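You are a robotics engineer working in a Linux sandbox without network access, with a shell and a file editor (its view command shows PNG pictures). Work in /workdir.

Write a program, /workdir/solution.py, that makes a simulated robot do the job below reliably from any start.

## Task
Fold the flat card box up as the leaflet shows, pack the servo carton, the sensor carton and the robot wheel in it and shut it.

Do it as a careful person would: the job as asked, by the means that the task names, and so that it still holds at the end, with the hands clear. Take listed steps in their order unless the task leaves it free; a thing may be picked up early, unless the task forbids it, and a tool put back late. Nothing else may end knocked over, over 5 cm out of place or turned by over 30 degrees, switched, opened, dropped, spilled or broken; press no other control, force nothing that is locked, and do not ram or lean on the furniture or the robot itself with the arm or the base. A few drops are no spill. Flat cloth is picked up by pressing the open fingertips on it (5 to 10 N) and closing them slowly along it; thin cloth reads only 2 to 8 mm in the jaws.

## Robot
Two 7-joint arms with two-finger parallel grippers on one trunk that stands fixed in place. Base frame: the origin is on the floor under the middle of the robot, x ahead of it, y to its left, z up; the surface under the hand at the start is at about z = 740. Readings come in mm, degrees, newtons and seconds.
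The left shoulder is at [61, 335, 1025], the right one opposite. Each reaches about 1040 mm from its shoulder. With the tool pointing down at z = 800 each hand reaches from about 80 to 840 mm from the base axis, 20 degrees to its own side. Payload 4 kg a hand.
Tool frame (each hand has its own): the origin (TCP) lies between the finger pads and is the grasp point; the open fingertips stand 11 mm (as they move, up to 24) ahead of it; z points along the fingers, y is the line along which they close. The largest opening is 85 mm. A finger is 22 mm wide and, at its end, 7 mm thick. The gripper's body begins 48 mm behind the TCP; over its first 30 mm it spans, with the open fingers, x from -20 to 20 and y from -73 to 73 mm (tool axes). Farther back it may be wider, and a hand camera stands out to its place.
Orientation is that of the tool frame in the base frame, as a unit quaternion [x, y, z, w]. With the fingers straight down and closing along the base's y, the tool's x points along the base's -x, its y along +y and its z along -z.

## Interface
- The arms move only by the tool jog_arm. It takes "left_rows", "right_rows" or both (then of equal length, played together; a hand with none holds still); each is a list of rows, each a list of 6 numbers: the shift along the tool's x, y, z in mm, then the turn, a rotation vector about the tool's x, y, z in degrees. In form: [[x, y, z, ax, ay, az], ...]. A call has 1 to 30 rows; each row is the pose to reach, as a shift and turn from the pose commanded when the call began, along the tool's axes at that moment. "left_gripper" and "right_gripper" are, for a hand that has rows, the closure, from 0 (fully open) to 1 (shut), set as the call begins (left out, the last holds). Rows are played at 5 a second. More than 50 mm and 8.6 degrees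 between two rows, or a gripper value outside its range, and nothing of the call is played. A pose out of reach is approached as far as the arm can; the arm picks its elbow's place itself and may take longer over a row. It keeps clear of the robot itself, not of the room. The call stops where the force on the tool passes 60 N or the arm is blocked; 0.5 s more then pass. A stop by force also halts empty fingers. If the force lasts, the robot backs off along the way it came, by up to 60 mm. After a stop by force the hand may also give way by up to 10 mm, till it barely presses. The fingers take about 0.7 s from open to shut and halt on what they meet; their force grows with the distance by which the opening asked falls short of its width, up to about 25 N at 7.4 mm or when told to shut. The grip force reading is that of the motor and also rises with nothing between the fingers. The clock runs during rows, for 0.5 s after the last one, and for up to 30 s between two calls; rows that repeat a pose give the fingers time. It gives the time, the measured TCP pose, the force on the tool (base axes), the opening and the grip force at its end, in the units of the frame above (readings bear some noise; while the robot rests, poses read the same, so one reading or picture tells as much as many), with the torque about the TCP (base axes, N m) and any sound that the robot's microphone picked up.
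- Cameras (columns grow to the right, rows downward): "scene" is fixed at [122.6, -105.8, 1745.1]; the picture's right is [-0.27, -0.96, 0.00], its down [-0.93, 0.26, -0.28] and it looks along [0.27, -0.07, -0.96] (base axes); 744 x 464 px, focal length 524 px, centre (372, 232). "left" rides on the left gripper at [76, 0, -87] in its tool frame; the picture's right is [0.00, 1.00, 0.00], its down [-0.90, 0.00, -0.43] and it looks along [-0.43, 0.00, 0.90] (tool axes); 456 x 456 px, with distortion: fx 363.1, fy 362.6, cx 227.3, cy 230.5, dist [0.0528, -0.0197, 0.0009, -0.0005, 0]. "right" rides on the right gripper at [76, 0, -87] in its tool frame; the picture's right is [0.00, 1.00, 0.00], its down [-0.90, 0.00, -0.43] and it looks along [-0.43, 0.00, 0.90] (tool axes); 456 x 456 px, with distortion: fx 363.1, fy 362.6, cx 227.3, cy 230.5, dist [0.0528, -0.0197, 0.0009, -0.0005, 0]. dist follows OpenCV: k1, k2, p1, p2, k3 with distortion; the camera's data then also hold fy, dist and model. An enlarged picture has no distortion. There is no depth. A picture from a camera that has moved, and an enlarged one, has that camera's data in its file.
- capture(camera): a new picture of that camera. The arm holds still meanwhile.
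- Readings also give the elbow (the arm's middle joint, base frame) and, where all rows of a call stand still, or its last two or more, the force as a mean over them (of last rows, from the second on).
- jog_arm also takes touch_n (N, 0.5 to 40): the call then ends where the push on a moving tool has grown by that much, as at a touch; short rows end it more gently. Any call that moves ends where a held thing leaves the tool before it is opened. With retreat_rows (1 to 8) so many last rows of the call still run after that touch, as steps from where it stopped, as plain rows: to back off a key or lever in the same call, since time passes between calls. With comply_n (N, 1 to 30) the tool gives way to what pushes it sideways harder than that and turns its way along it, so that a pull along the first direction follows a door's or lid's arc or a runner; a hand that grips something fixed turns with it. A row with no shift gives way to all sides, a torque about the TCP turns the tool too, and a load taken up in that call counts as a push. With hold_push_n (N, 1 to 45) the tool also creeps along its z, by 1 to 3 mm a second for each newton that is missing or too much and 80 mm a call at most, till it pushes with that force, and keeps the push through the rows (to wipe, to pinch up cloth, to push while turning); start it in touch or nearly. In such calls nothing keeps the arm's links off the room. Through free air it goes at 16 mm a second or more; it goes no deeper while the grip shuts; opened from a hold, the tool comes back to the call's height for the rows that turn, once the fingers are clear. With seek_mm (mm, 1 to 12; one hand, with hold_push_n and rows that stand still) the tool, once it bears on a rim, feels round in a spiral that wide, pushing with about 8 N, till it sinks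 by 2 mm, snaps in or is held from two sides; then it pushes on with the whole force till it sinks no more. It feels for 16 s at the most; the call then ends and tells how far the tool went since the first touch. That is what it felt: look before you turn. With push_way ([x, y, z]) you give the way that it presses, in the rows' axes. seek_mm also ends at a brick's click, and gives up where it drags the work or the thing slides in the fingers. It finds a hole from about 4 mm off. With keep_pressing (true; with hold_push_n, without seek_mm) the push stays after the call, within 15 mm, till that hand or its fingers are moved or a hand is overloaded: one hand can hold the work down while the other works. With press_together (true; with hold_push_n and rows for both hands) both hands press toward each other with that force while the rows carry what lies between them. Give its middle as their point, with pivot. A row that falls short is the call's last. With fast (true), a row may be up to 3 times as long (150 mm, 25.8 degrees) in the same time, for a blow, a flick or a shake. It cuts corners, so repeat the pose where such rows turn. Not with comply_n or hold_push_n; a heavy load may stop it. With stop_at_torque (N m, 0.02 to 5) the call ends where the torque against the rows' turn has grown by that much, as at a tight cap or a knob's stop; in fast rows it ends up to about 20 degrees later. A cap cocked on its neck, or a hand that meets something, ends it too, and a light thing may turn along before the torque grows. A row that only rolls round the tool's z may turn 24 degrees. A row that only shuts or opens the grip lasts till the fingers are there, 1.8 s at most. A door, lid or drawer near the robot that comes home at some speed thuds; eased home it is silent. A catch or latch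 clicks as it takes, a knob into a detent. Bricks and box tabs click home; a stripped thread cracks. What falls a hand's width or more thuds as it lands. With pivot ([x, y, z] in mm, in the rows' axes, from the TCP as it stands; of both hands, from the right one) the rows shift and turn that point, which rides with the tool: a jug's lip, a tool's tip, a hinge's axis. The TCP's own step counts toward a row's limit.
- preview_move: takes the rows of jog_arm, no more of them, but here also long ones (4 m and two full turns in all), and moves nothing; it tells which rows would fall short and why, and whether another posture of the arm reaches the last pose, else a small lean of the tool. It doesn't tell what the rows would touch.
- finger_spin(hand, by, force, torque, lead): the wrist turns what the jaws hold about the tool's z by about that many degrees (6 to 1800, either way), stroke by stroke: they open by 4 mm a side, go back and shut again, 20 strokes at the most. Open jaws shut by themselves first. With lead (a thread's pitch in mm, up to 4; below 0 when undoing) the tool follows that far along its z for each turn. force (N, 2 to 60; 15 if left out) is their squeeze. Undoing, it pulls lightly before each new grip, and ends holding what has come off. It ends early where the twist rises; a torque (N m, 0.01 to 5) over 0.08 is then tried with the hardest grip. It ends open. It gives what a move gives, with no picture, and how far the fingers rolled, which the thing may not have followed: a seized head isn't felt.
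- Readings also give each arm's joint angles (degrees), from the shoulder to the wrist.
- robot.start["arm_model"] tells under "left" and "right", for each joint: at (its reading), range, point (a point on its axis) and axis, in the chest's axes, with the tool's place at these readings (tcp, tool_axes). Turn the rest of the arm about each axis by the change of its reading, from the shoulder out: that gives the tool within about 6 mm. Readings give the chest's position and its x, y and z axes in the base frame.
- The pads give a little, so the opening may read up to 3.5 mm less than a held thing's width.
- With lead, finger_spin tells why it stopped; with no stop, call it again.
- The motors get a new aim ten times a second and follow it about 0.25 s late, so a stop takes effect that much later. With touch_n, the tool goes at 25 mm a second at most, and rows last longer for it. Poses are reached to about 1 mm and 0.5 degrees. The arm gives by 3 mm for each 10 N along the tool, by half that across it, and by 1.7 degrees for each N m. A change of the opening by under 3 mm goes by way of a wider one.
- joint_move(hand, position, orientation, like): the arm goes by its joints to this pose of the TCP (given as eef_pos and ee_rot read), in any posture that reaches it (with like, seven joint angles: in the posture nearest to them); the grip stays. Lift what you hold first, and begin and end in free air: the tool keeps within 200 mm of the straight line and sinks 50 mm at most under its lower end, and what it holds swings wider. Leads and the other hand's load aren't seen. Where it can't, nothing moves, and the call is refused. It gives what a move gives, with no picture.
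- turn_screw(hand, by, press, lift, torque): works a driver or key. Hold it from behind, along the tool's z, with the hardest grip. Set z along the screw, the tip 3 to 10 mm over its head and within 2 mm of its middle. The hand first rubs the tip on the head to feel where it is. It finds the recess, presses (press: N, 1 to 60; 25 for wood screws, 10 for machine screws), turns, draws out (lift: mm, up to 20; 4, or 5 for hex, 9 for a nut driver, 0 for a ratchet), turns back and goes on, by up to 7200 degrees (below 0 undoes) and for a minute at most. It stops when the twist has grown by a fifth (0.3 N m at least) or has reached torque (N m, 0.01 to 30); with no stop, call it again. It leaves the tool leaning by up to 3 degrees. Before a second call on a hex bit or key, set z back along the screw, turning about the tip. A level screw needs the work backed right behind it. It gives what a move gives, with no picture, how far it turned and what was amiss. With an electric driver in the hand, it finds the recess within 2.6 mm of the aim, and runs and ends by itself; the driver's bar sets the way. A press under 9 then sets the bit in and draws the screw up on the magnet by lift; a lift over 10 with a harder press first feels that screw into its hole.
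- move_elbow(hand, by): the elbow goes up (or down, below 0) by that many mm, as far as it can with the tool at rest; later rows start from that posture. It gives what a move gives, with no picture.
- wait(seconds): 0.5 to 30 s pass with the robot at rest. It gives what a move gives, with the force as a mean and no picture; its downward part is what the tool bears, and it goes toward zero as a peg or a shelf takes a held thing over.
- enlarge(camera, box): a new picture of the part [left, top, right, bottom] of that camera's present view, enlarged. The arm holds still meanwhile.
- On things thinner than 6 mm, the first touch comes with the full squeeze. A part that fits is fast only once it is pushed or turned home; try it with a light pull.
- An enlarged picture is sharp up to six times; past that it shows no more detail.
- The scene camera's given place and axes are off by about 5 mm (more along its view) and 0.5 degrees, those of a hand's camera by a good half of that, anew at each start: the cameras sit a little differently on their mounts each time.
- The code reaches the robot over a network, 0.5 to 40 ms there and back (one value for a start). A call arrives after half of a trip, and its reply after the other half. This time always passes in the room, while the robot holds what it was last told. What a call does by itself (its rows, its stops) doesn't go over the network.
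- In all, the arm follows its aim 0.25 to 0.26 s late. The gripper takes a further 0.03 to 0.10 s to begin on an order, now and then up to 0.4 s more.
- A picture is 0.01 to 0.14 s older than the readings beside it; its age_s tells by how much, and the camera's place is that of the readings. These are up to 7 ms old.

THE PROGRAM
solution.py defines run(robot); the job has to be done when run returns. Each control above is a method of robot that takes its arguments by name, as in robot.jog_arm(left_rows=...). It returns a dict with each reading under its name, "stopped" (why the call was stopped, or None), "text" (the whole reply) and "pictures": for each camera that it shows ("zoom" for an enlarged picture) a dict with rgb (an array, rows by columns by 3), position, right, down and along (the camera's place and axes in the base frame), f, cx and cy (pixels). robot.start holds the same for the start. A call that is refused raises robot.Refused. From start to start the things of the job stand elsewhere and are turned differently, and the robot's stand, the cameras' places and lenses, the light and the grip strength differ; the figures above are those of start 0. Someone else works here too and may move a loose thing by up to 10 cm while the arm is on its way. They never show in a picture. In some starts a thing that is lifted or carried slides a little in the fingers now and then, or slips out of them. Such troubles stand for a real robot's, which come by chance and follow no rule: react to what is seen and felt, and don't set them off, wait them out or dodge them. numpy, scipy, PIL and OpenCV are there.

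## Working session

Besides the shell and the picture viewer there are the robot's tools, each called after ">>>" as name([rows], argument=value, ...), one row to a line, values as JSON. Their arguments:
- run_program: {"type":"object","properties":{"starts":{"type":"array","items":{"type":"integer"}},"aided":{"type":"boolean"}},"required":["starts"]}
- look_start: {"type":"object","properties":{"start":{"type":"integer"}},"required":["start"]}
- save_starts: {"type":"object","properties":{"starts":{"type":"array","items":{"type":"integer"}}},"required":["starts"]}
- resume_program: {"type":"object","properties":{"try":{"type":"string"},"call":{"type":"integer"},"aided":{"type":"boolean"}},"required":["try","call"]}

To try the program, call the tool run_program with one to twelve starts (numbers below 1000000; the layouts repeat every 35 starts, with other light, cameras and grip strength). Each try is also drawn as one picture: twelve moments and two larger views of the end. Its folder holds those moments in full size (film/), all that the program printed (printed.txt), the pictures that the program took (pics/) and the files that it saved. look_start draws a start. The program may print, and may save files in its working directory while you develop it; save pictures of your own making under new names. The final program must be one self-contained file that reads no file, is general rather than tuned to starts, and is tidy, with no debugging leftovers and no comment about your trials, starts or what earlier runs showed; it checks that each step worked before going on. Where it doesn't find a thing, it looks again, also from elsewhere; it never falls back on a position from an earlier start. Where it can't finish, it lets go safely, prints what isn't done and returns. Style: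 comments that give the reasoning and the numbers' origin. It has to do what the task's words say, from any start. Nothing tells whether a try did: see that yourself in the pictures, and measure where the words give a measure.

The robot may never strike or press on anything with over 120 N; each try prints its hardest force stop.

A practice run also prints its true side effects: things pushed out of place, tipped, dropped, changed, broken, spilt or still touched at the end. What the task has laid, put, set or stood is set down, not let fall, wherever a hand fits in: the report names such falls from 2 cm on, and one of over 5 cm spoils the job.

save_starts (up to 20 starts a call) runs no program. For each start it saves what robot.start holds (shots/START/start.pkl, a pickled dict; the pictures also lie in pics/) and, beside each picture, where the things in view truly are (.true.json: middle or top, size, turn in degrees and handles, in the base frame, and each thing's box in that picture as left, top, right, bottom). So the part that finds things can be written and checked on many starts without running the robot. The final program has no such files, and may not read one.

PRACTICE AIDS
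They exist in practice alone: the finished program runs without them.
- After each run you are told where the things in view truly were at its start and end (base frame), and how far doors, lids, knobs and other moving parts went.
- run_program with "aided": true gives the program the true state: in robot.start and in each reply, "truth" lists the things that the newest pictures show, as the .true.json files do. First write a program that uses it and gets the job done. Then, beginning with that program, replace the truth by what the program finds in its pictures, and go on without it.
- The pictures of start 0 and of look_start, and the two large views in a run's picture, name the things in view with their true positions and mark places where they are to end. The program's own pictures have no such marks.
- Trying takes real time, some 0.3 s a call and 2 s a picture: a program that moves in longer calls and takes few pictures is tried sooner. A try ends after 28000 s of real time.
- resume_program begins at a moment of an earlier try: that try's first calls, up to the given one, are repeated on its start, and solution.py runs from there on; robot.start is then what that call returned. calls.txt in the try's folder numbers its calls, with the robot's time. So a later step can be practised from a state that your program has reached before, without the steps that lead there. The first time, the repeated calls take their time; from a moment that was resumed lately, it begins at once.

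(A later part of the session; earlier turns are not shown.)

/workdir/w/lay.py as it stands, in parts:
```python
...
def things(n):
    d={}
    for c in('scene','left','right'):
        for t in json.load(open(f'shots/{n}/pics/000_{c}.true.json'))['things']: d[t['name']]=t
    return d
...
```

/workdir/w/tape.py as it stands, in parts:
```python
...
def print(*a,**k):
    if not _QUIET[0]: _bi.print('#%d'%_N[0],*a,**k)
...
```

```bash
cd /workdir; cat w/e4.py | head -70; echo ------; cat w/e6.py | head -40; echo; grep -n "def now" -A8 w/*.py | head -30; ls runs | tail -12; ls runs/042*; 
```

```text
def run(robot):
    b=Bot(robot)
    T={t['name']:t for t in robot.start['truth']}
    bx=T['flat card box']; a=bx['yaw']; B=rot([0,0,1],a); O=V(*bx['centre'][:2],740)
    W=lambda x,y,z: O+B@V(x,y,z)
    TIP=24
    def tcp(p,R): return p-R[:,2]*TIP
    def tip(h): p,R=b.pose(h); return B.T@(p+R[:,2]*TIP-O)
    def sh(h,tag): print(tag,h,'tip',tip(h),'F',B.T@V(*b.last.get(h+'_mean force',b.force(h))))
    def ang(tag=''):
        t=b.truth(); print(tag,{k:t[k]['now'] for k in t if 'right' in k and 'wing' not in k},t.get('flat card box',{}).get('centre'),t.get('flat card box',{}).get('yaw'))
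    RR=B@frame([0.3,-np.sin(np.radians(35)),-np.cos(np.radians(35))],[0,-1,0])
    RL=B@frame([0,0,-1],[1,0,0])
    jmove(b,'right',tcp(W(-30,20,160),RR),RR)
    jmove(b,'left',tcp(W(170,-10,200),RL),RL)
    b.play({'right':b.route('right',[(tcp(W(-30,-10,25),RR),RR)]),'left':b.route('left',[(tcp(W(160,-5,15),RL),RL)])},{'left':1,'right':1})
    r=b.go('right',tcp(W(-30,-10,-10),RR),step=1.5,touch_n=3); sh('right','touch')
    r=b.go('right',hold=8,hold_push_n=35,push_way=list(RR.T@V(0,0,-1)),keep_pressing=True); sh('right','press')
    r=b.go('left',tcp(W(160,-5,-10),RL),step=1,touch_n=3); sh('left','touch')
    pw=list(RL.T@B@V(-1,0,0))
    b.go('left',hold=14,hold_push_n=16,push_way=pw); sh('left','push'); b.cmd['left']=b.pose('left')
    L=53.2
    def d(th):
        c,s=np.cos(np.radians(th)),np.sin(np.radians(th))
        return B@V(L*c+1.5*s,0,L*s-1.5*c)
    last=0
    for th in range(4,53,4):
        p0=b.cmd['left'][0]
        H=(B.T@V(*b.last.get('left_mean force',b.force('left'))))[0]
        c=B@V(-np.clip((16-H)*0.25,-1,1.5),0,0)
        r=b.play({'left':[(p0+d(th)-d(last)+c,RL)]*3}); last=th
        t=b.truth(); now=t['right side']['now']
        F=B.T@V(*b.last.get('left_mean force',b.force('left'))); a=np.radians(now); print(tip('left'),F,now,'ez %.1f T %.1f'%(1.5+L*np.sin(a),F[0]*np.sin(a)-F[2]*np.cos(a)))
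        if th>6 and now<1: break
    def ang(tag=''):
        t=b.truth(('scene','right')); print(tag,t.get('right side',{}).get('now'),t.get('flat card box',{}).get('centre'),t.get('flat card box',{}).get('yaw')); return t
    b.go('left',b.cmd['left'][0]+B@V(40,0,10)); t=ang()
    b.r.wait(seconds=5); ang('5s')
    b.r.wait(seconds=25); ang('30s')
    O=V(*t['flat card box']['centre'][:2],740)
    b.go('left',tcp(W(175,-5,25),RL))
    for th in (90,105,120):
        a=np.radians(th); z=28
        x=91.5+(z-1.5)/np.tan(a)+1.5/np.sin(a)+11
        b.go('left',tcp(W(x,-5,z),RL),step=8,hold=3); sh('left',th); ang('held')
        b.go('left',tcp(W(150,-5,z),RL),step=15); ang('rel')
        b.r.wait(seconds=20); ang('20s')
    b.cmd['left']=b.pose('left')
    b.go('left',tcp(W(78,-5,29),RL),step=8,hold=3); ang('held'); b.r.wait(seconds=30); ang('held30')
    b.go('left',tcp(W(150,-5,29),RL),step=15); ang('rel')
    for n in (1,2,4,8):
        b.go('left',tcp(W(80,-5,29),RL),step=8,hold=3)
        for i in range(n): b.r.wait(seconds=30)
        t=ang('held %d'%(30*n)); sh('left',[t[k]['now'] for k in t if 'right' in k and 'ear' in k])
        b.go('left',tcp(W(150,-5,29),RL),step=15); ang('rel')
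    b.r.wait(seconds=30);b.r.wait(seconds=30); ang('60s')
------
def N(l=0): return tool((-1,0),(l,0))
def Fa(l=0): return tool((-1,0),(-l,0))
def carry(x,name,to,az=None):
    b=x.b; t=x.T[name]; a=(t['yaw']+90)%180-90 if 'wheel' not in name else 0
    p=V(*t['centre'][:2],740+27); U=V(0,0,70)
    jmove(b,'left',p+U,down(a)); b.go('left',p,grip=0,step=20,hold=1); b.go('left',grip=1,hold=2); print(name,b.last['left_gripper_width'])
    q=V(*to,740+27); R=down(90 if az is None else az)
    b.play({'left':b.route('left',[(p+U,down(a)),(q+U,R),(q+U/5,R)])}); b.go('left',q,step=5,hold=1)
    b.go('left',grip=0.1,hold=2); b.play({'left':b.route('left',[(q+U,R),(V(450,q[1],860),R)])})
def slide(x,to,yaw):
    b=x.b
    x.jm('right',(0,215,120),Fa()); x.jm('left',(0,-110,120),N())
    x.mv(left=[((0,-110,15),N())],right=[((0,215,15),Fa())],grip={'left':1,'right':1},hold=1)
    x.mv(left=[((0,-110,-5),N())],right=[((0,215,-5),Fa())],step=6,hold=2)
    x.set({'centre':to,'yaw':yaw})
    x.mv(left=[((0,-110,-5),N())],right=[((0,215,-5),Fa())],step=12,hold=2); x.sh('slid')
    x.mv(left=[((0,-110,60),N())],right=[((0,215,60),Fa())]); x.ang('slid',upd=True)
def sides(x):
    b=x.b
    E=144.7; x.pt={'left':V(11,0,24),'right':V(-11,0,24)}
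    def both(pts,**k): x.mv(left=[((e,0,z),N(l)) for e,z,l in pts],right=[((-e,0,z),Fa(l)) for e,z,l in pts],**k)
    x.jm('left',(E+6,0,50),N()); x.jm('right',(-E-6,0,50),Fa())
    both([(E+6,8,0)],hold=1)
    both([(E+6,-2,0),(E-7,-2,0)],step=4,hold=2); x.sh('sq')
    for e,z in ((7,4),(12,5),(17,6),(18,9),(18.5,12),(19,15),(20,18),(20.5,21),(21,24),(22,28),(24,31),(25,34),(27,38)):
        both([(E-e,z,0)],step=5); d={t['name'][14:]:t for t in b.last['truth']}
        x.sh('%s %s'%(e,z)); print('      ',[d.get(k,{}).get('now') for k in('right side','left side')],x.B.T@(V(*d['']['centre'])-x.O),d['']['yaw'])
    raise Exception
    both([(E+8,42,0),(E+8,5,0)],step=10,hold=1)
    both([(E-5,4,0),(E-15,12,4),(E-30,16,8),(97,16,15),(92,9,15)],step=5,hold=2); x.sh('90'); x.ang()
    x.mv(left=[((93,0,24),N(15)),((53,0,24),N(10))],step=5,hold=20); x.sh('A'); x.ang()
    x.mv(left=[((93,0,24),N(15)),((92,0,9),N(15))],step=8,hold=1)
    x.mv(right=[((-93,0,24),Fa(15)),((-53,0,24),Fa(10))],step=5,hold=20); x.sh('B'); x.ang()
    x.mv(right=[((-93,0,24),Fa(15))],step=8)
    both([(120,30,10),(120,100,0)],step=15); x.ang('rel',upd=True)
    x.pt={h:V(0,0,24) for h in x.pt}
def ears(x,h,sy,R):
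    for sx in (1,-1):
        def at(a,z=22,r=38):
            c,s=cs(a); d=V(-sx*s,sy*c); n=V(sx*c,sy*s)

w/e7.py:1:def now(x,tag='',only=None,hs=('left',)):
w/e7.py-2-    d={t['name'][14:]:t for t in x.b.last['truth'] if t['name'].startswith('flat')}
w/e7.py-3-    short=lambda k:''.join(w[0] for w in k.split())+('' if ' ' in k else k[1:3])
w/e7.py-4-    x.sh(tag+' '+' '.join('%s %.0f'%(short(k),d[k]['now']) for k in sorted(d) if 'now' in d[k] and (only is None or short(k) in only.split()))+' w%.0f'%x.b.last[hs[0]+'_gripper_width'],hs)
w/e7.py-5-def front(x):
w/e7.py-6-    b=x.b; h='left'; u=V(0,-1); hinge=V(0,-81.5); L=110.5; x.pt[h]=V(-11,0,24); on='fw wt iw ls rs lfe rfe'
w/e7.py-7-    def at(e,z,l=0): return ((*(hinge+u*e),z),tool(u,u*l))
w/e7.py-8-    def mv(pts,**k): return x.mv(**{h:[at(*p) for p in pts]},**k)
w/e7.py-9-    b.truth(('scene',)); pre=9
035_start2
036_start2
037_start2
038_start2
039_start2
040_start2
041_start2
042_start2
043_start17
043_start33
043_start4
043_start5
calls.txt
film
film.png
pics
printed.txt
solution.py
tape.pkl
```

```bash
cd /workdir; cat w/s1.py; echo -----; cat w/tv.py; echo -----; cat w/tp.py; cat runs/042*/printed.txt | tail -45 | cut -c1-230
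```

```text
def run(robot):
    x=X(robot); b=x.b; out=[]
    def cap(c,tag):
        r=robot.capture(camera=c); out.append((tag,c,r['pictures'][c],b.pose(c) if c!='scene' else None,{k:v for k,v in r.items() if k not in('pictures',)}))
    jmove(b,'left',V(330,150,1150),down(180)); jmove(b,'right',V(330,-300,1150),down(180))
    b.play({h:[b.cmd[h]]*3 for h in b.cmd},{'left':0,'right':0})
    for c in('left','right','scene'): cap(c,'survey')
    try:
        for n in('servo carton','sensor carton','robot wheel'):
            if n in x.T:
                c=x.T[n]['centre']; jmove(b,'left',V(c[0],c[1],1020),down(180 if c[0]>420 else 90)); cap('left',n)
        b.play({h:[b.cmd[h]]*3 for h in b.cmd},{'left':1,'right':1})
        c=x.O+x.B@V(0,60,0)
        if c[1]>-330:
            jmove(b,'right',V(330,-480,1050),down(180))
            for az in(180,90,0): jmove(b,'left',V(c[0],c[1]+60,1000),down(az)); cap('left','cal')
        jmove(b,'left',V(400,250,1050),down(180))
        for az in(180,-90,0): jmove(b,'right',V(c[0],c[1]-60,1000),down(az)); cap('right','cal')
    except Exception as e: print(repr(e)[:200])
    pickle.dump((robot.start['truth'],out),open('z.pkl','wb'))
-----
import sys,pickle,time,glob
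exec(''.join(open(f).read() for f in sorted(glob.glob('p/[abc]_*.py'))))
np.set_printoptions(precision=1,suppress=True,linewidth=200)
if __name__=='__main__':
 for n in (4,5,17,33):
    truth,out=pickle.load(open(f'runs/043_start{n}/z.pkl','rb')); T={t['name']:t for t in truth}
    mounts={c:np.zeros(6) for c in('left','right','scene')}
    V=[(tag,View(p,c,mounts[c])) for tag,c,p,pose,r in out]
    sv=[v for t,v in V if t=='survey']; t0=time.time()
    pose,sc=search_box(sv,FLAT_BLANK,range(-180,180,3)); b=Box(pose); tp=vec(*T['flat card box']['centre'][:2],T['flat card box']['yaw'])
    print(n,'coarse',pose-tp,round(sc,2),round(time.time()-t0,2))
    q=fit_box(b,sv[:2]); print(' fit',b.pose-tp,round(q,2),round(time.time()-t0,2))
    cal=[v for t,v in V if t=='cal']
    for v in cal:
        c=Box(b.pose); q=fit_box(c,[v]); print('   single',v.camera,c.pose-tp,round(q,2))
    if cal:
        t0=time.time(); q=fit_box(b,cal+sv[:2],calibrate=True); print(' cal',b.pose-tp,round(q,2),mounts['left'],mounts['right'],round(time.time()-t0,2))
    for v in cal+sv[:2]:
        c=Box(b.pose); q=fit_box(c,[v]); print('   single',v.camera,c.pose-tp,round(q,2))
    for tag,v in V:
        if tag=='cal' or v.camera=='right': continue
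        print('  ',tag,v.camera,*[f"{name[:6]} {np.r_[p[:2]-T[name]['centre'][:2],(p[2]-T[name]['yaw']+90)%180-90]} {m:.1f};" for name in PARTS if name in T for p,m in spot_part(v,name)])
-----
import sys,pickle,time,glob
exec(''.join(open(f).read() for f in sorted(glob.glob('p/[a-e]_*.py'))))
np.set_printoptions(precision=1,suppress=True,linewidth=200)
sys.path.insert(0,'w'); from lay import things
IT=pickle.load(open('w/items.pkl','rb'))
def draw(T,pose,goal,parts,after,swept,tag):
    im=np.zeros(MAP_SHAPE+(3,),np.uint8); im[T.inside>0]=(60,110,60); im[swept==0]=(70,130,160); im[T.room==0]=(220,220,220)
    im=cv2.resize(im,None,fx=2,fy=2,interpolation=0)
    px=lambda P:np.round((P-MAP_CORNER)/2).astype(np.int32)
    for o in FLAT_BLANK: cv2.polylines(im,[px(placed(o,pose))],1,(0,60,120)); cv2.polylines(im,[px(placed(o,goal))],1,(0,220,255))
    for k,c in zip(PARTS,((255,80,0),(0,0,255),(0,255,255))):
        if k in parts:
            cv2.polylines(im,[px(part_outline(k,parts[k]))],1,c); cv2.fillPoly(im,[px(part_outline(k,after[k]))],c)
            g=vec(*after[k][:2],T.best_grasp(k,after)[0]); cv2.polylines(im,[cv2.convexHull(px(placed(HAND_OUTLINE,g)))],1,c)
    im=np.ascontiguousarray(im[130:680,110:560].transpose(1,0,2)[::-1,::-1]); cv2.putText(im,tag,(5,20),0,0.6,(0,0,255),2); return im
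def plan(T,pose,parts,arms,tag):
    t0=time.time(); goal=T.choose_work_place(pose,parts,arms); sw=T.swept(pose,goal); after=dict(parts); o=[]
    for _ in parts:
        k=T.next_in_the_way(after,sw)
        if k: g=T.best_grasp(k,after)[1]; after[k],f=T.parking(k,after,sw,arms['left'].shoulder); o.append('%s g%.0f p%.0f'%(k[:5],g,f))
    steps=0; p=pose
    while steps<15 and (np.linalg.norm(p[:2]-goal[:2])>1 or abs(wrap(p[2]-goal[2]))>1): p=T.slide_step(p,goal)[0][-1]; steps+=1
    print(tag,goal,'flaw %.0f'%T.work_flaws(goal,arms),'aisle',T.aisle,'steps',steps,o,'%.1fs'%(time.time()-t0))
    return draw(T,pose,goal,parts,after,sw,str(tag))
if __name__=='__main__':
  ims=[]
  for n in map(int,sys.argv[1:]):
    s=pickle.load(open(f'shots/{n}/start.pkl','rb')); arms={h:Hand(h,s) for h in('left','right')}
    V=[View(p,c,np.zeros(6)) for c,p in s['pictures'].items()]
    f=glob.glob(f'runs/043_start{n}/z.pkl')
    if f: V=[View(p,c,np.zeros(6)) for tag,c,p,_,_ in pickle.load(open(f[0],'rb'))[1] if c!='scene' and tag=='survey']+V[1:]
    bx=things(n)['flat card box']; pose=vec(*bx['centre'][:2],bx['yaw'])
    T=Table(V,Box(pose),IT[n]); ims.append(plan(T,pose,IT[n],arms,n))
  while len(ims)%4: ims.append(ims[0]*0)
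  cv2.imwrite('w/m.png',cv2.resize(np.vstack([np.hstack(ims[i:i+4]) for i in range(0,len(ims),4)]),None,fx=.8,fy=.8,interpolation=cv2.INTER_AREA))
#214 end bw 31 fw 90 iw 89 lbe 84 llw 98 ls 89 lf 69 rbe 86 rlw 98 rs 90 wt 90 [ 1.2 13.  43. ] -178 31
#218 down bw 28 lid -1 w0 t458 l [  0.1 -80.1  57. ] F[-0.1 -0.4  0. ] r [ -0.6 184.5  56.4] F[0.2 0.3 0.8]
#222 end bw 28 fw 90 iw 89 lbe 83 llw 98 ls 89 lid -1 lf 69 rbe 85 rlw 98 rs 90 wt 90 [2. 1. 1.] -178 0
#226 hold bw 28 llw 98 ls 89 lid -1 lf 69 rlw 98 rs 90 w0 t465 l [ -1.4 -76.7  55.2] F[ 1.9 -2.7 27.4] r [ -0.7 285.1  74.8] F[ 0.2  0.4 -0.2]
#227 65 bw 64 llw 98 ls 89 lid 3 lf 69 rlw 98 rs 90 w0 t468 l [ -1.5 -76.7  55.2] F[ 1.1 -2.2 27.7] r [  0.8 159.4 176.4] F[ 0.3  1.2 -0.8]
#228 90 bw 87 llw 98 ls 89 lid 6 lf 69 rlw 98 rs 90 w0 t471 l [ -1.5 -76.6  55.1] F[ 1.9 -1.1 27. ] r [ -0.4  81.7 136.1] F[-0.5  0.4 -0.8]
#229 lid bw 90 llw 98 ls 89 lid 29 lf 69 rlw 98 rs 90 w0 t473 l [ -1.5 -76.6  55.1] F[ 1.5 -1.9 27.1] r [ -0.2  50.6 112.5] F[-1.4  1.7  1.1]
#230 lid bw 90 llw 98 ls 89 lid 52 lf 69 rlw 98 rs 90 w0 t474 l [ -1.6 -76.6  55.1] F[ 1.  -1.4 27.4] r [-0.4 43.4 84.9] F[-0.4  1.7  1.6]
#231 free bw 90 llw 98 ls 89 lid 51 lf 69 rlw 98 rs 90 w0 t476 l [   0.6 -118.7  114.9] F[-0.7  0.7  0. ] r [-0.6 43.2 84.9] F[0.  0.9 2.3]
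#232 20 bw 90 llw 98 ls 89 lid 67 lf 69 rlw 98 rs 90 w0 t479 l [   0.5 -110.1  105.3] F[ 0.4 -0.6 -0.3] r [-0.7 38.7 73.7] F[-0.4 -0.8  5.8]
#233 tuck bw 90 llw 98 ls 89 lid 67 lf 69 rlw 98 rs 90 w0 t480 l [  0.5 -79.7  97.8] F[ 0.5 -0.  -0.6] r [-0.7 38.7 73.5] F[ 0.2 -0.1  5.7]
#234 tuck bw 89 llw 98 ls 89 lid 71 lf 94 rlw 98 rs 90 w0 t482 l [  0.2 -70.6  87. ] F[-0.3 -2.6  0.5] r [-0.7 39.8 72.9] F[0.8 1.  4.2]
#235 tuck bw 88 llw 98 ls 89 lid 73 lf 115 rlw 98 rs 90 w0 t483 l [  0.  -61.7  82.8] F[-0.9 -4.3  0. ] r [-0.8 40.6 72. ] F[0.5 2.4 3.6]
#236 in bw 90 llw 98 ls 89 lid 78 lf 116 rlw 98 rs 90 w0 t485 l [  0.2 -66.4  63.6] F[-0.8 -3.4  0.5] r [-1.  37.4 69. ] F[ 1.8  3.6 19.9]
#237 off bw 90 llw 98 ls 90 lid 92 lf 88 rlw 98 rs 90 w0 t488 l [ -0.2 -51.9 109.7] F[ 0.2 -0.5  0.1] r [-0.8 36.3 63.9] F[-0.1  0.6  6.6]
#238 shut bw 90 llw 98 ls 90 lid 92 lf 88 rlw 98 rs 90 w0 t491 l [  0.3 -50.6  54.2] F[ 2.6 -0.9  9.9] r [-1.  36.2 63.4] F[ 2.2  2.5 23.6]
#242 end bw 88 fw 90 iw 88 lbe 90 llw 98 ls 90 lid 95 lf 85 rbe 90 rlw 98 rs 90 wt 91 [1. 1. 1.] -178 0
```

```bash
cd /workdir; grep -l "class X" w/*.py; cat w/ex.py; cat w/e7.py | sed -n 5,60p | cut -c1-220 | head -5; for r in 031 037 038 040 041; do echo == $r; cat runs/${r}*/printed.txt | cut -c1-200 | head -60; done
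```

```text
w/ex.py
DN=V(0,0,-1)
def ahead(w): return 24+57.15*(np.sqrt(1-(w/114.3-0.103)**2)-0.9947)
def tool(cam,lean=(0,0)):
    """camera toward cam (x,y), top of the tool leaning toward lean (degrees along x,y)"""
    R=frame(DN,[*cam,0]); a=np.hypot(*lean)
    return rot([-lean[1],lean[0],0],a)@R if a else R
class X:
    """experiment helper working in the box frame; pt = point of the tool that is steered"""
    def __init__(s,robot):
        s.b=Bot(robot); T={t['name']:t for t in robot.start['truth']}; s.T=T
        s.set(T['flat card box']); s.pt={h:V(0,0,24) for h in('left','right')}
    def set(s,bx): s.B=rot([0,0,1],bx['yaw']); s.O=V(*bx['centre'][:2],740)
    def P(s,h,p,R): R=s.B@R; return s.O+s.B@V(*p)-R@s.pt[h],R
    def tip(s,h): p,R=s.b.pose(h); return s.B.T@(p+R@s.pt[h]-s.O)
    def F(s,h): return s.B.T@V(*s.b.last.get(h+'_mean force',s.b.force(h)))
    def sh(s,tag='',hs=('left','right')): print(tag,'t%.0f'%s.b.last['time'],*['%s %s F%s'%(h[0],s.tip(h),s.F(h)) for h in hs])
    def jm(s,h,p,R): return jmove(s.b,h,*s.P(h,p,R))
    def mv(s,step=45,hold=0,grip={},turn=8,**w):
        kw={k:w.pop(k) for k in list(w) if k not in('left','right')}
        legs=max(len(v) for v in w.values()); paths={h:[] for h in w}; at={h:s.b.cmd[h] for h in w}
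        for i in range(legs):
            to={h:s.P(h,*w[h][min(i,len(w[h])-1)]) for h in w}
            n=max(len(s.b.line(at[h],to[h],step,turn)) for h in w)
            for h in w: paths[h]+=s.b.line(at[h],to[h],step,turn,n)
            at=to
        for h in w: paths[h]+=[paths[h][-1]]*hold
        return s.b.play(paths,grip,**kw)
    def ang(s,tag='',cams=('scene',),upd=False,only=None):
        d=s.b.truth(cams); bx=d.get('flat card box')
        short=lambda k:''.join(w[0] for w in k.split())+('' if ' ' in k else k[1:3])
        print(tag,' '.join('%s %.0f'%(short(k),d[k]['now']) for k in sorted(d) if abs(d[k].get('now',0))>0.9 and (only is None or short(k) in only.split())), bx and ('%s %.0f %.0f'%(s.B.T@(V(*bx['centre'])-s.O),bx['yaw'],bx['tilt'])))
        if upd and bx: s.set(bx)
        return d
cs=lambda a:(np.cos(np.radians(a)),np.sin(np.radians(a)))
def front(x):
    b=x.b; h='left'; u=V(0,-1); hinge=V(0,-81.5); L=110.5; x.pt[h]=V(-11,0,24); on='fw wt iw ls rs lfe rfe'
    def at(e,z,l=0): return ((*(hinge+u*e),z),tool(u,u*l))
    def mv(pts,**k): return x.mv(**{h:[at(*p) for p in pts]},**k)
    b.truth(('scene',)); pre=9
== 031
#84 ears lbe 83 lfe 90 ls 80 rbe 86 rfe 90 rs 79 wt 1 [-2. -2.  1.] -179 0
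#87 push lfe 90 ls 80 rfe 90 rs 92 w0 t218 l [103.4 -45.6  32.3] F[5.8 1.4 0.4]
#88 off lfe 90 ls 80 rfe 90 rs 92 w0 t220 l [125.2 -45.6  80.1] F[0.1 0.2 0.2]
#90 push lfe 90 ls 92 rfe 90 rs 91 w0 t225 l [-104.2  -45.8   32. ] F[-7.6  1.2 -2.5]
#91 off lfe 90 ls 90 rfe 90 rs 91 w0 t227 l [-127.1  -45.3   81.1] F[0.  0.3 0.4]
#94 sq fw -0 iw 0 lfe 89 ls 90 rfe 90 rs 91 wt 1 w0 t231 l [  -0.3 -191.1   -0.2] F[ -0.5 -15.3   2.3]
#95 up fw 28 iw 12 lfe 89 ls 90 rfe 90 rs 91 wt 18 w0 t235 l [  -0.2 -160.2   71.3] F[ 0.1 -3.1  0.7]
#96 off fw 8 iw 0 lfe 89 ls 90 rfe 90 rs 91 wt 5 w0 t238 l [  -0.2 -197.1    4.2] F[-0.2  0.5 -0.3]
#97 90 fw 83 iw 5 lfe 89 ls 90 rfe 90 rs 91 wt 11 w0 t244 l [  1.1 -82.6  93.8] F[-0.1 -0.8  0.5]
#98 roll fw 90 iw 12 lfe 90 ls 90 rfe 90 rs 91 wt 34 w0 t246 l [  0.9 -51.7  85. ] F[-0.4 -3.9  1.5]
#99 roll fw 90 iw 12 lfe 90 ls 90 rfe 90 rs 91 wt 52 w0 t248 l [  0.6 -39.7  76.3] F[ 0.9 -2.3  1.6]
#100 roll fw 90 iw 12 lfe 90 ls 90 rfe 90 rs 91 wt 67 w0 t249 l [  0.7 -33.2  65.9] F[ 0.2 -1.4  2.6]
#101 roll fw 90 iw 11 lfe 90 ls 90 rfe 90 rs 91 wt 79 w0 t250 l [  1.3 -29.3  56.5] F[-0.8 -3.   5.1]
#102 roll fw 90 iw 10 lfe 90 ls 90 rfe 90 rs 91 wt 97 w0 t252 l [  0.6 -26.8  47.3] F[-0.3 -1.2  3.7]
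#103 roll fw 90 iw 23 lfe 90 ls 90 rfe 90 rs 91 wt 99 w0 t253 l [ -0.2 -25.4  39.2] F[ 0.3 -0.6  5.9]
#104 roll fw 90 iw 41 lfe 90 ls 90 rfe 90 rs 91 wt 98 w0 t254 l [  0.4 -28.6  28.2] F[-1.8  2.5  2.9]
#107 end fw 90 iw 41 lbe 83 lfe 90 ls 90 rbe 86 rfe 90 rs 91 wt 98 [0. 1. 1.] -179 0
== 037
#129 w33 fw 88 iw 56 lfe 90 ls 90 rfe 90 rs 91 wt 86 w34 t281 l [ -0.4 -80.4  18.9] F[ 1.2 -0.1  1.6]
#130 w34 fw 88 iw 58 lfe 90 ls 90 rfe 90 rs 91 wt 92 w35 t282 l [ -0.8 -79.8   9. ] F[1.4 0.2 2.8]
#131 w34 fw 89 iw 59 lfe 90 ls 90 rfe 90 rs 91 wt 93 w35 t283 l [ -0.1 -81.2   3.3] F[-0.5  1.9 -0.9]
#132 w34 fw 89 iw 59 lfe 90 ls 90 rfe 90 rs 91 wt 93 w35 t284 l [ -0.1 -81.2   3.4] F[ 0.2  2.2 -0.8]
#133 shut fw 90 iw 109 lfe 90 ls 90 rfe 90 rs 91 wt 71 w9 t286 l [  0.3 -74.8   3.9] F[-0.7 -3.8  0.2]
#134 shut fw 90 iw 109 lfe 90 ls 90 rfe 90 rs 91 wt 71 w10 t288 l [  0.  -74.8   6.1] F[ 1.3  6.7 -7.1]
#135 shut fw 90 iw 109 lfe 90 ls 90 rfe 90 rs 91 wt 71 w10 t290 l [ -0.3 -76.    8.4] F[ -0.7  13.3 -10. ]
#136 shut fw 90 iw 110 lfe 90 ls 90 rfe 90 rs 91 wt 70 w10 t291 l [ -0.3 -77.7   9.9] F[ -0.9  15.7 -11.4]
#137 shut fw 90 iw 110 lfe 90 ls 90 rfe 90 rs 91 wt 70 w10 t293 l [ -0.3 -78.2   9.9] F[ -0.8  14.3 -11.2]
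#138 shut fw 90 iw 109 lfe 90 ls 90 rfe 90 rs 91 wt 71 w10 t295 l [ -0.3 -78.5   6.5] F[-0.8 10.3 -7.6]
#139 shut fw 90 iw 108 lfe 90 ls 90 rfe 90 rs 91 wt 72 w9 t297 l [ -0.3 -78.4   4.3] F[-0.3  2.4  1. ]
#140 open fw 90 iw 103 lfe 90 ls 90 rfe 90 rs 91 wt 76 w29 t298 l [  0.1 -78.    7. ] F[0.1 0.3 0.1]
#144 end fw 90 iw 103 lbe 82 lfe 90 ls 90 rbe 85 rs 91 wt 76 [0. 0. 1.] -179 0
== 038
#144 end fw 90 iw 103 lbe 82 lfe 90 ls 90 rbe 85 rs 91 wt 76 [0. 0. 1.] -179 0
#146    >> ['heard: click, click']
#146 seat fw 90 iw 99 ls 90 rs 91 wt 80 w0 t303 l [  0.5 -74.   56.7] F[0.7 0.2 3.6]
#147 seat fw 90 iw 94 ls 90 rs 91 wt 85 w0 t304 l [  0.4 -73.   55.6] F[ 4.1 -0.7 16.5]
#148 seat fw 90 iw 86 ls 90 rs 91 wt 94 w0 t306 l [  0.4 -72.7  54.6] F[ 6.5 -1.6 27.6]
#149 seat fw 90 iw 86 ls 90 rs 91 wt 94 w0 t307 l [  0.3 -72.7  54.5] F[ 9.6 -2.9 39.1]
#150 seat fw 90 iw 86 ls 90 rs 91 wt 94 w0 t309 l [  0.2 -72.6  54.4] F[10.6 -4.7 50.3]
#154 end fw 90 iw 85 lbe 82 lfe 90 ls 90 rbe 85 rs 91 wt 94 [0. 1. 1.] -179 0
== 040
#154 end fw 90 iw 85 lbe 82 lfe 90 ls 90 rbe 85 rs 91 wt 94 [0. 1. 1.] -179 0
#158 press -4 t317 r [  0.1 101.9   8.4] F[ 2.7 -1.2 34.7]
#162 sq bw 0 lbe 82 lid 0 rbe 85 w0 t324 l [  0.7 -80.2  19.7] F[-0.1 -4.2 -0.1]
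#163 arc bw 30 lbe 84 lid 0 rbe 86 w0 t327 l [  0.6 -49.   98.9] F[-0.2 -6.5  3.2]
#164 arc bw 60 lbe 88 lid 0 rbe 88 w0 t330 l [  0.6  18.1 152.5] F[ 2.5 -4.3  7.4]
#165 arc bw 91 lbe 94 lid 1 rbe 94 w0 t333 l [  0.1 107.7 165.7] F[ 0.  -4.   7.4]
#168 rel bw 33 fw 90 iw 89 lbe 84 lfe 90 ls 89 rbe 86 rs 90 wt 90 [ 0.3 16.  46. ] -179 33
#171 press -12 t344 r [-53.6 215.3   2.2] F[ 7.1  2.2 32.9]
#173 lid bw 32 fw 90 iw 89 lbe 84 ls 89 rbe 86 rs 90 wt 90 [ 0.3 16.  45. ] -179 32
#174    >> ['left hand out of reach, approached as far as the arm can: row 12 (row 12: joint 6, 7 at its end (1 is at the shoulder); short by 20.0 mm and 7.0 degrees)']
Traceback (most recent call last):
  File "solution.py", line 364, in run
    try: _run(t)
         ~~~~^^^
  File "solution.py", line 335, in run
    x=prefix(robot); x.b.truth(); repush(x); front(x); lock(x); pinch(x); seat(x); back(x); wings(x); lower(x)
                                                                                            ~~~~~^^^
  File "solution.py", line 321, in wings
    x.mv(left=[((100,-20,200),tool((1,-1))),((170,100,170),NEAR),((170,215,75),NEAR)])
    ~~~~^^^^^^^^^^^^^^^^^^^^^^^^^^^^^^^^^^^^^^^^^^^^^^^^^^^^^^^^^^^^^^^^^^^^^^^^^^^^^^
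  File "solution.py", line 126, in mv
    return s.b.play(paths,grip,**kw)
           ~~~~~~~~^^^^^^^^^^^^^^^^^
  File "solution.py", line 31, in play
    if 'out of reach' in r['text'] or 'blocked' in r['text']: raise Exception(str((r['left_joint angles'],r['right_joint angles'])))
                                                              ^^^^^^^^^^^^^^^^^^^^^^^^^^^^^^^^^^^^^^^^^^^^^^^^^^^^^^^^^^^^^^^^^^^^^^
Exception: ([108.2, 77.7, 120.5, 99.2, -71.2, 117.1, -175.4], [-3.2, 43.2, -30.9, 113.6, 39.6, 34.0, -53.8])

== 041
#173 lid bw 32 fw 90 iw 89 lbe 84 ls 89 rbe 86 rs 90 wt 90 [ 0.3 16.  45. ] -179 32
#179 sq bw 32 lid 0 rlw 1 w0 t362 l [130.6 216.1  -0.1] F[12.1 -0.3  3.3]
#180 up bw 32 lid 0 rlw 40 w0 t366 l [118.9 215.2  28.7] F[ 8.5 -1.3  1.3]
#181 off bw 32 lid 0 rlw 16 w0 t368 l [127.2 215.    2.3] F[3.2 0.  0. ]
#182 90 bw 32 lid 0 rlw 79 w0 t371 l [ 90.1 215.7  25.3] F[ 3.5 -0.5  1.3]
#183 over bw 32 lid 0 rlw 172 w0 t377 l [ 47.8 216.4   7.6] F[ 0.9 -0.1  4.8]
#184 rel bw 32 lid 0 rlw 98 w0 t380 l [116.1 216.3  75.6] F[-0.3 -0.2  0.6]
#189 press -18 t386 l [ 53.2 205.7   2.2] F[  4.  -11.9  33.4]
#193 sq bw 32 llw 5 lid 0 w0 t390 r [-133.4  215.7    3.3] F[-20.8   3.    0.1]
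#194 up bw 32 llw 54 lid 0 w0 t393 r [-116.  215.   32.] F[-8.9  1.1  4.6]
#195 off bw 32 llw 28 lid 0 w0 t396 r [-128.9  214.4    5.5] F[-3.5  0.1  0.3]
#196 90 bw 32 llw 88 lid 0 w0 t399 r [-90.9 214.4  24.8] F[-5.6 -1.6 -1.5]
#197 over bw 32 llw 172 lid 0 w0 t405 r [-50.6 215.4   7.8] F[-0.7  0.8  9.1]
#198 rel bw 32 llw 98 lid 0 w0 t409 r [-119.3  214.8   75.4] F[0.5 0.5 1.5]
#204 sq bw 31 lid 0 lf 0 w0 t419 r [ 18.6 334.3  -0.1] F[-2.3 29.9  3.5]
#205 up bw 31 lid 0 lf 59 w0 t423 r [ 18.6 313.9  29.6] F[-1.1  3.6  0.8]
#206 off bw 31 lid 0 lf 28 w0 t425 r [ 19.6 329.3   3.9] F[-0.   4.4  1.2]
#207 90 bw 31 lid 0 lf 93 w0 t428 r [ 19.9 289.4  23.6] F[-0.1  6.  -0.4]
#208 over bw 31 lid 0 lf 124 w0 t433 r [ 20.  269.6  33.4] F[0.6 2.7 0.7]
#209 rel bw 31 lid 0 lf 69 w0 t436 r [ 17.9 318.1  74.1] F[1.2 0.2 0.6]
#214 end bw 31 fw 90 iw 89 lbe 84 llw 98 ls 89 lf 69 rbe 86 rlw 98 rs 90 wt 90 [ 1.2 13.  43. ] -178 31
#218 press -4 t458 r [ -0.8 200.4   2.4] F[ 2.6  2.9 15.9]
#221 down bw -0 lid 0 w0 t462 l [  0.1 -78.8  55.5] F[ 3.1 -0.4 16.4]
#222 lid bw 3 lid -0 w0 t465 l [ -0.  -78.7  55.5] F[ 2.7 -1.1 16.2]
#226 end bw 3 fw 90 iw 89 lbe 82 llw 98 ls 89 lf 69 rbe 85 rlw 98 rs 90 wt 90 [2. 2. 1.] -178 0
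```

View /workdir/runs/042_start2/film.png

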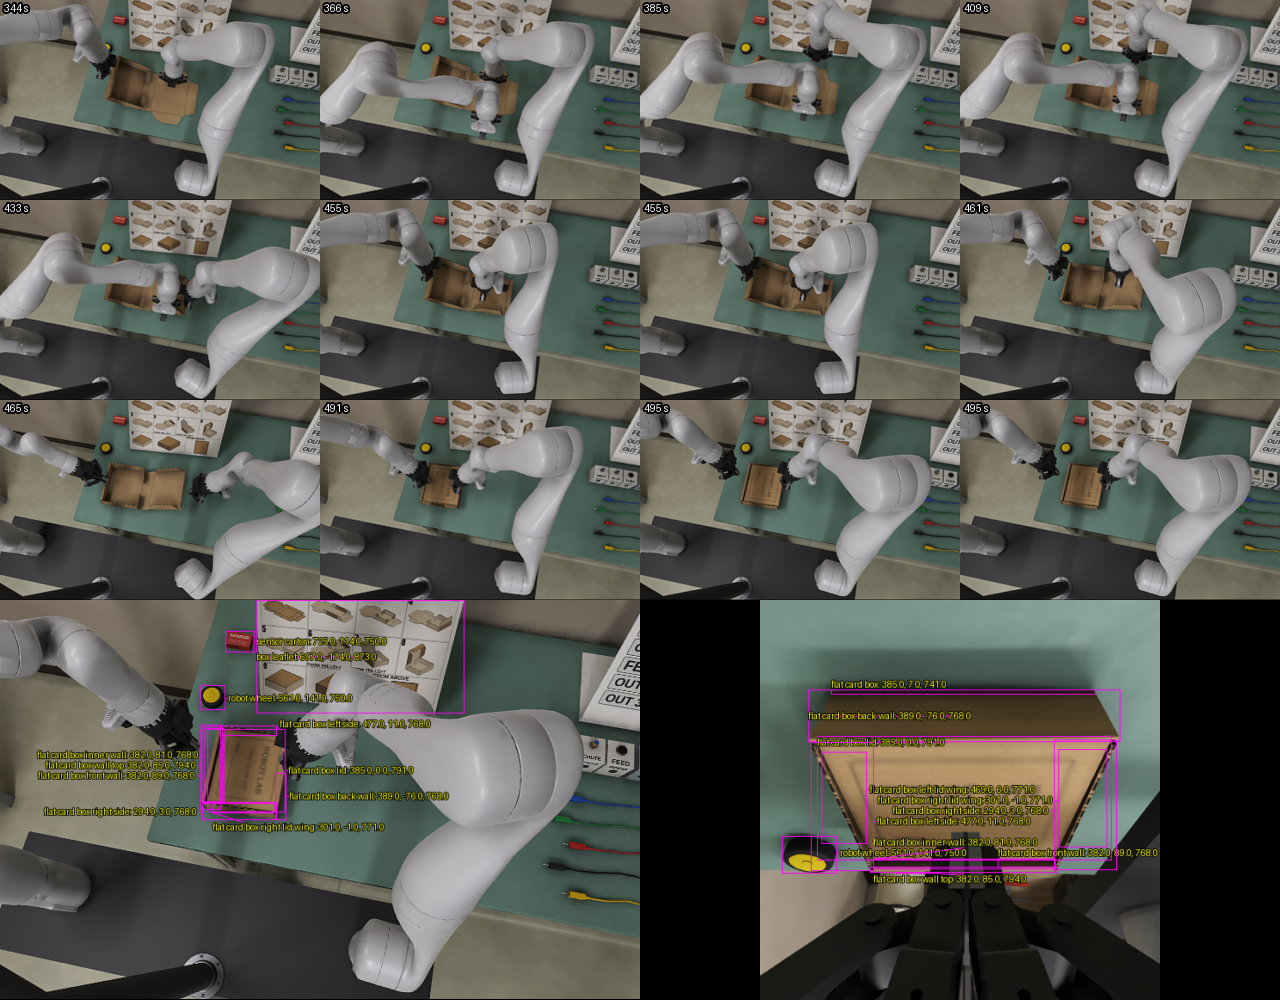

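```bash
cd /workdir; cat runs/042_start2/calls.txt | cut -c1-110 | awk 'NR%6==0' | head -45; nproc; free -g | head -2
```

```text
6 27.3 s jog_arm
12 41.0 s jog_arm
18 65.3 s joint_move
24 79.2 s capture
30 89.5 s jog_arm
36 106.0 s jog_arm
42 112.4 s jog_arm
48 124.5 s jog_arm
54 138.1 s jog_arm
60 158.5 s jog_arm
66 173.6 s jog_arm
72 186.3 s jog_arm
78 202.4 s jog_arm
84 212.0 s capture
90 224.9 s jog_arm
96 237.7 s jog_arm
102 251.7 s jog_arm
108 255.7 s jog_arm
114 262.9 s jog_arm
120 266.8 s capture
126 275.9 s jog_arm
132 284.1 s jog_arm
138 294.7 s jog_arm
144 299.2 s capture
150 308.8 s jog_arm
156 313.7 s jog_arm
162 324.4 s jog_arm
168 337.3 s capture
174 357.4 s joint_move
180 365.6 s jog_arm
186 382.4 s jog_arm
192 387.7 s capture
198 408.7 s jog_arm
204 419.0 s jog_arm
210 437.6 s jog_arm
216 455.0 s capture
222 460.9 s capture
228 470.7 s jog_arm
234 481.9 s jog_arm
240 494.6 s capture
2
               total        used        free      shared  buff/cache   available
Mem:               3           0           3           0           0           3
```

```bash
cd /workdir; for r in 032 033 034 035 036; do echo == $r; cat runs/${r}*/printed.txt | cut -c1-150 | head -24; done; python3 -c "
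import pickle,numpy as np
I=pickle.load(open('w/items.pkl','rb'))
P=np.array([p for n in I for p in I[n].values()]); print(P.min(0),P.max(0)); print(np.percentile(P[:,1],[5,25,50,75,95]))
import sys; sys.path.insert(0,'w'); from lay import things
B=np.array([[*things(n)['flat card box']['centre'][:2],things(n)['flat card box']['yaw']%360] for n in range(35)]); print(B.min(0),B.max(0))
S=[pickle.load(open(f'shots/{n}/start.pkl','rb')) for n in range(35)]
for h in ('left','right'):
  E=np.array([s[h+'_eef_pos'] for s in S]); print(h,E.min(0),E.max(0))
"
```

```text
== 032
#107 end fw 90 iw 41 lbe 83 lfe 90 ls 90 rbe 86 rfe 90 rs 91 wt 98 [0. 1. 1.] -179 0
#108 lock fw 90 iw 55 lfe 90 ls 90 rfe 90 rs 91 wt 98 w0 t256 l [  0.7 -34.8  22.6] F[-0.1  3.7  4.2]
#109 lock fw 90 iw 60 lfe 90 ls 90 rfe 90 rs 91 wt 98 w0 t257 l [  0.6 -37.1  21.5] F[1.3 6.9 4.4]
#110 lock fw 89 iw 63 lfe 90 ls 90 rfe 90 rs 91 wt 97 w0 t258 l [  0.6 -39.2  21.8] F[1.3 9.6 6.2]
#111 lock fw 89 iw 64 lfe 90 ls 90 rfe 90 rs 91 wt 96 w0 t259 l [  0.4 -41.3  22.9] F[-0.2 11.8  7. ]
#112 lock fw 89 iw 64 lfe 90 ls 90 rfe 90 rs 91 wt 96 w0 t260 l [  0.2 -41.9  22.8] F[ 2.8 16.5  8.9]
#113 lock fw 89 iw 64 lfe 90 ls 90 rfe 90 rs 91 wt 96 w0 t261 l [ -0.8 -43.9  23.6] F[ 2.1 18.8  9.5]
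#117 end fw 52 iw 35 lbe 83 lfe 89 ls 90 rbe 86 rfe 90 rs 91 wt 56 [-1.1 -3.   1. ] -179 0
== 033
#107 end fw 90 iw 41 lbe 83 lfe 90 ls 90 rbe 86 rfe 90 rs 91 wt 98 [0. 1. 1.] -179 0
#108 lock fw 90 iw 51 ls 90 rs 91 wt 98 w0 t256 l [  0.2 -28.1  16.7] F[1.1 1.7 4.4]
#109 lock fw 90 iw 59 ls 90 rs 91 wt 98 w0 t257 l [ -0.3 -31.1   8.1] F[1.1 3.4 4.8]
#110 lock fw 89 iw 63 ls 90 rs 91 wt 97 w0 t258 l [ -0.3 -34.3   8.9] F[ 0.9 11.1  4.6]
#111 lock fw 89 iw 65 ls 90 rs 91 wt 96 w0 t260 l [ -0.3 -38.4  11.8] F[-1.9 14.1  2.4]
#112 lock fw 89 iw 66 ls 90 rs 91 wt 95 w0 t261 l [ -0.6 -41.5  14.5] F[ 0.3 17.1  0.4]
#113 lock fw 89 iw 67 ls 90 rs 91 wt 94 w0 t262 l [ -0.7 -45.   19.9] F[-0.9 17.2  0. ]
#114 lock fw 89 iw 68 ls 90 rs 91 wt 93 w0 t263 l [ -0.5 -48.2  24.8] F[-0.7 17.4  1.1]
#115 lock fw 89 iw 68 ls 90 rs 91 wt 93 w0 t264 l [ -0.7 -51.6  30.2] F[-1.4 18.8  1.3]
#119 end fw 52 iw 38 lbe 82 ls 90 rbe 85 rfe 90 rs 91 wt 57 [-1.1 -7.   1. ] -179 0
== 034
#119 end fw 52 iw 38 lbe 82 ls 90 rbe 85 rfe 90 rs 91 wt 57 [-1.1 -7.   1. ] -179 0
#120 pre fw 52 iw 38 lbe 82 ls 90 rbe 85 rfe 90 rs 91 wt 57 [-1.1 -7.   1. ] -179 0
#124 in fw 52 iw 38 ls 90 rfe 90 rs 91 wt 57 w58 t272 l [   0.9 -123.3   36.9] F[0.8 0.2 0.1]
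#125 w58 fw 85 iw 38 lfe 89 ls 90 rfe 90 rs 91 wt 56 w58 t274 l [ -0.  -84.3  42. ] F[-1.5 -1.2 -1.6]
#126 w58 fw 78 iw 41 lfe 89 ls 90 rfe 90 rs 91 wt 65 w58 t277 l [  0.4 -84.   19.2] F[ 0.1 -2.3 -1.8]
#127 w58 fw 74 iw 43 lfe 89 ls 90 rfe 90 rs 91 wt 68 w59 t278 l [  0.7 -83.8  13.6] F[-0.  -2.3 -0.6]
#128 w46 fw 73 iw 69 lfe 89 ls 90 rfe 89 rs 91 wt 51 w52 t280 l [  0.6 -81.6  13.4] F[ 1.6 -0.2  6.1]
#129 w33 fw 78 iw 106 lfe 89 ls 90 rfe 89 rs 91 wt 18 w46 t281 l [  0.2 -77.3  13.5] F[ 3.   7.7 10.1]
#130 w28 fw 81 iw 117 lfe 91 ls 91 rfe 91 rs 92 wt 9 w47 t282 l [  0.1 -78.1  11.2] F[3.4 3.4 8.1]
#131 shut fw 81 iw 116 lfe 89 ls 91 rfe 89 rs 92 wt 11 w47 t284 l [ -0.1 -64.4  10.5] F[ 1.7 11.9  3.9]
#132 shut fw 81 iw 115 lfe 89 ls 91 rfe 89 rs 92 wt 11 w47 t285 l [ -0.1 -64.5  10.1] F[ 1.4 11.8  3.5]
#133 shut fw 81 iw 115 lfe 89 ls 91 rfe 89 rs 92 wt 12 w47 t287 l [ -0.2 -64.5  10.1] F[ 1.3 11.5  3.6]
#134 pull fw 81 iw 115 lfe 89 ls 91 rfe 89 rs 92 wt 12 w47 t288 l [ -0.7 -64.9   9.9] F[ 2.1 17.8  3. ]
#135 pull fw 81 iw 114 lfe 89 ls 91 rfe 89 rs 92 wt 12 w47 t290 l [ -1.5 -66.3  10. ] F[ 0.8 21.3  2.1]
#136 open fw 81 iw 114 lfe 89 ls 91 rfe 89 rs 92 wt 13 w47 t291 l [ -1.5 -66.5   9.9] F[-0.4 15.4  1. ]
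#140 end bw 29 fw 46 iw 108 lbe 83 lfe 86 ls 89 rbe 85 rfe 88 rs 90 wt 14 [ -0.2 -10.   41. ] -179 29
== 035
#124 in fw 52 iw 38 ls 90 rfe 90 rs 91 wt 57 w58 t272 l [   0.9 -123.3   36.9] F[0.8 0.2 0.1]
#125 w52 fw 90 iw 38 lfe 90 ls 90 rfe 90 rs 91 wt 56 w53 t275 l [  0.1 -79.6  42. ] F[-1.3 -2.  -0.2]
#126 w52 fw 63 iw 49 lfe 90 ls 90 rfe 90 rs 91 wt 60 w59 t277 l [ -0.2 -82.2  19.6] F[ -0.4 -11.3  -0.1]
#127 w46 fw 63 iw 65 lfe 93 ls 90 rfe 90 rs 91 wt 54 w53 t278 l [  0.2 -81.2  18. ] F[  0.  -10.1   7.5]
#128 w36 fw 69 iw 84 lfe 98 ls 91 rfe 90 rs 91 wt 36 w51 t279 l [ -0.2 -76.6  18. ] F[ 1.8 -1.9 13.5]
#129 w26 fw 71 iw 93 lfe 99 ls 92 rfe 91 rs 91 wt 28 w52 t281 l [ -0.4 -74.6  15.3] F[ 3.1  2.7 15.1]
#130 w22 fw 71 iw 94 lfe 98 ls 92 rfe 91 rs 91 wt 27 w56 t282 l [ -0.8 -77.2  10.3] F[2.  3.1 8.3]
#131 shut fw 70 iw 88 lfe 93 ls 92 rfe 89 rs 91 wt 33 w57 t283 l [ -0.8 -67.3  10. ] F[0.5 9.2 6.6]
#132 shut fw 70 iw 87 lfe 89 ls 92 rfe 89 rs 91 wt 33 w57 t285 l [ -0.8 -67.7  10.1] F[0.6 8.6 6.9]
#133 shut fw 69 iw 87 lfe 89 ls 92 rfe 89 rs 91 wt 33 w57 t286 l [ -0.9 -67.9  10.2] F[0.5 7.7 7.3]
#134 pull fw 69 iw 87 lfe 89 ls 92 rfe 89 rs 91 wt 34 w57 t288 l [ -1.2 -68.4  10.3] F[ 1.8 12.3  7.6]
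#135 pull fw 68 iw 86 lfe 89 ls 92 rfe 89 rs 91 wt 34 w56 t289 l [ -1.5 -70.5  11.1] F[ 1.4 15.4  7.7]
#136 open fw 52 iw 50 lfe 89 ls 90 rfe 89 rs 91 wt 46 w77 t291 l [ -0.2 -78.3   5.9] F[0.2 0.1 0.1]
#140 end fw 52 iw 49 lbe 82 lfe 89 ls 90 rbe 85 rfe 89 rs 91 wt 46 [-0.9  5.   1. ] -179 0
== 036
#124 in fw 52 iw 38 ls 90 rfe 90 rs 91 wt 57 w58 t272 l [   0.9 -123.3   36.9] F[0.8 0.2 0.1]
#125 w52 fw 90 iw 38 lfe 90 ls 90 rfe 90 rs 91 wt 56 w53 t275 l [ -0.  -79.4  41.8] F[-0.1 -4.   1.3]
#126 w36 fw 89 iw 38 lfe 90 ls 90 rfe 90 rs 91 wt 56 w37 t276 l [  0.7 -79.7  44.4] F[-1.3 -1.1 -0.2]
#127 w36 fw 90 iw 38 lfe 90 ls 90 rfe 90 rs 91 wt 60 w37 t278 l [  1.1 -78.9  42.4] F[ 1.8 -1.4 -0.3]
#128 w36 fw 90 iw 45 lfe 90 ls 90 rfe 90 rs 91 wt 75 w37 t279 l [ -1.  -79.   29.4] F[-1.7 -1.6  2.4]
#129 w33 fw 88 iw 56 lfe 90 ls 90 rfe 90 rs 91 wt 86 w34 t281 l [ -0.4 -80.4  18.9] F[ 1.2 -0.1  1.6]
#130    >> ['stopped in row 3 (left hand): the held thing left the tool; the commanded pose is now the measured one']
#130 w27 fw 89 iw 57 lfe 90 ls 90 rfe 90 rs 91 wt 94 w30 t282 l [ -1.  -79.3  12.9] F[1.1 0.2 1.3]
#131 w22 fw 89 iw 64 lfe 90 ls 90 rfe 90 rs 91 wt 96 w24 t283 l [ -1.5 -80.4  12.7] F[-0.2  3.  11.6]
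#132 shut fw 89 iw 70 lfe 90 ls 90 rfe 90 rs 91 wt 92 w23 t285 l [ -1.6 -70.5  12.3] F[0.9 3.9 9.8]
#133 shut fw 89 iw 77 lfe 90 ls 90 rfe 90 rs 91 wt 87 w22 t287 l [ -1.6 -71.5  12.6] F[ 0.7  3.4 10. ]
#134 shut fw 89 iw 79 lfe 90 ls 90 rfe 90 rs 91 wt 86 w21 t288 l [ -1.6 -71.7  12.6] F[0.2 2.7 9.7]
#135 pull fw 89 iw 86 lfe 90 ls 90 rfe 90 rs 91 wt 81 w19 t290 l [ -2.2 -73.8  12.5] F[ 1.7  4.9 11.6]
#136 pull fw 89 iw 93 lfe 90 ls 90 rfe 90 rs 91 wt 77 w17 t291 l [ -2.8 -78.2  12.6] F[ 0.6  5.6 10.5]
#137 open fw 88 iw 83 lfe 90 ls 90 rfe 90 rs 91 wt 75 w38 t293 l [ -0.5 -77.6   7.4] F[0.1 0.9 0.3]
#141 end fw 52 iw 51 lbe 82 lfe 89 ls 90 rbe 85 rfe 89 rs 91 wt 57 [-1.2 -9.   1. ] -179 0
[ 248.  -61. -179.] [725. 301. 179.]
[-12.8  67.  114.  182.  244. ]
[ 328. -343.   13.] [579.  18. 346.]
left [375.2  26.6 974.7] [ 537.9  385.7 1085.5]
right [ 374.6 -537.6  973.8] [ 541.6  -29.1 1080. ]
```

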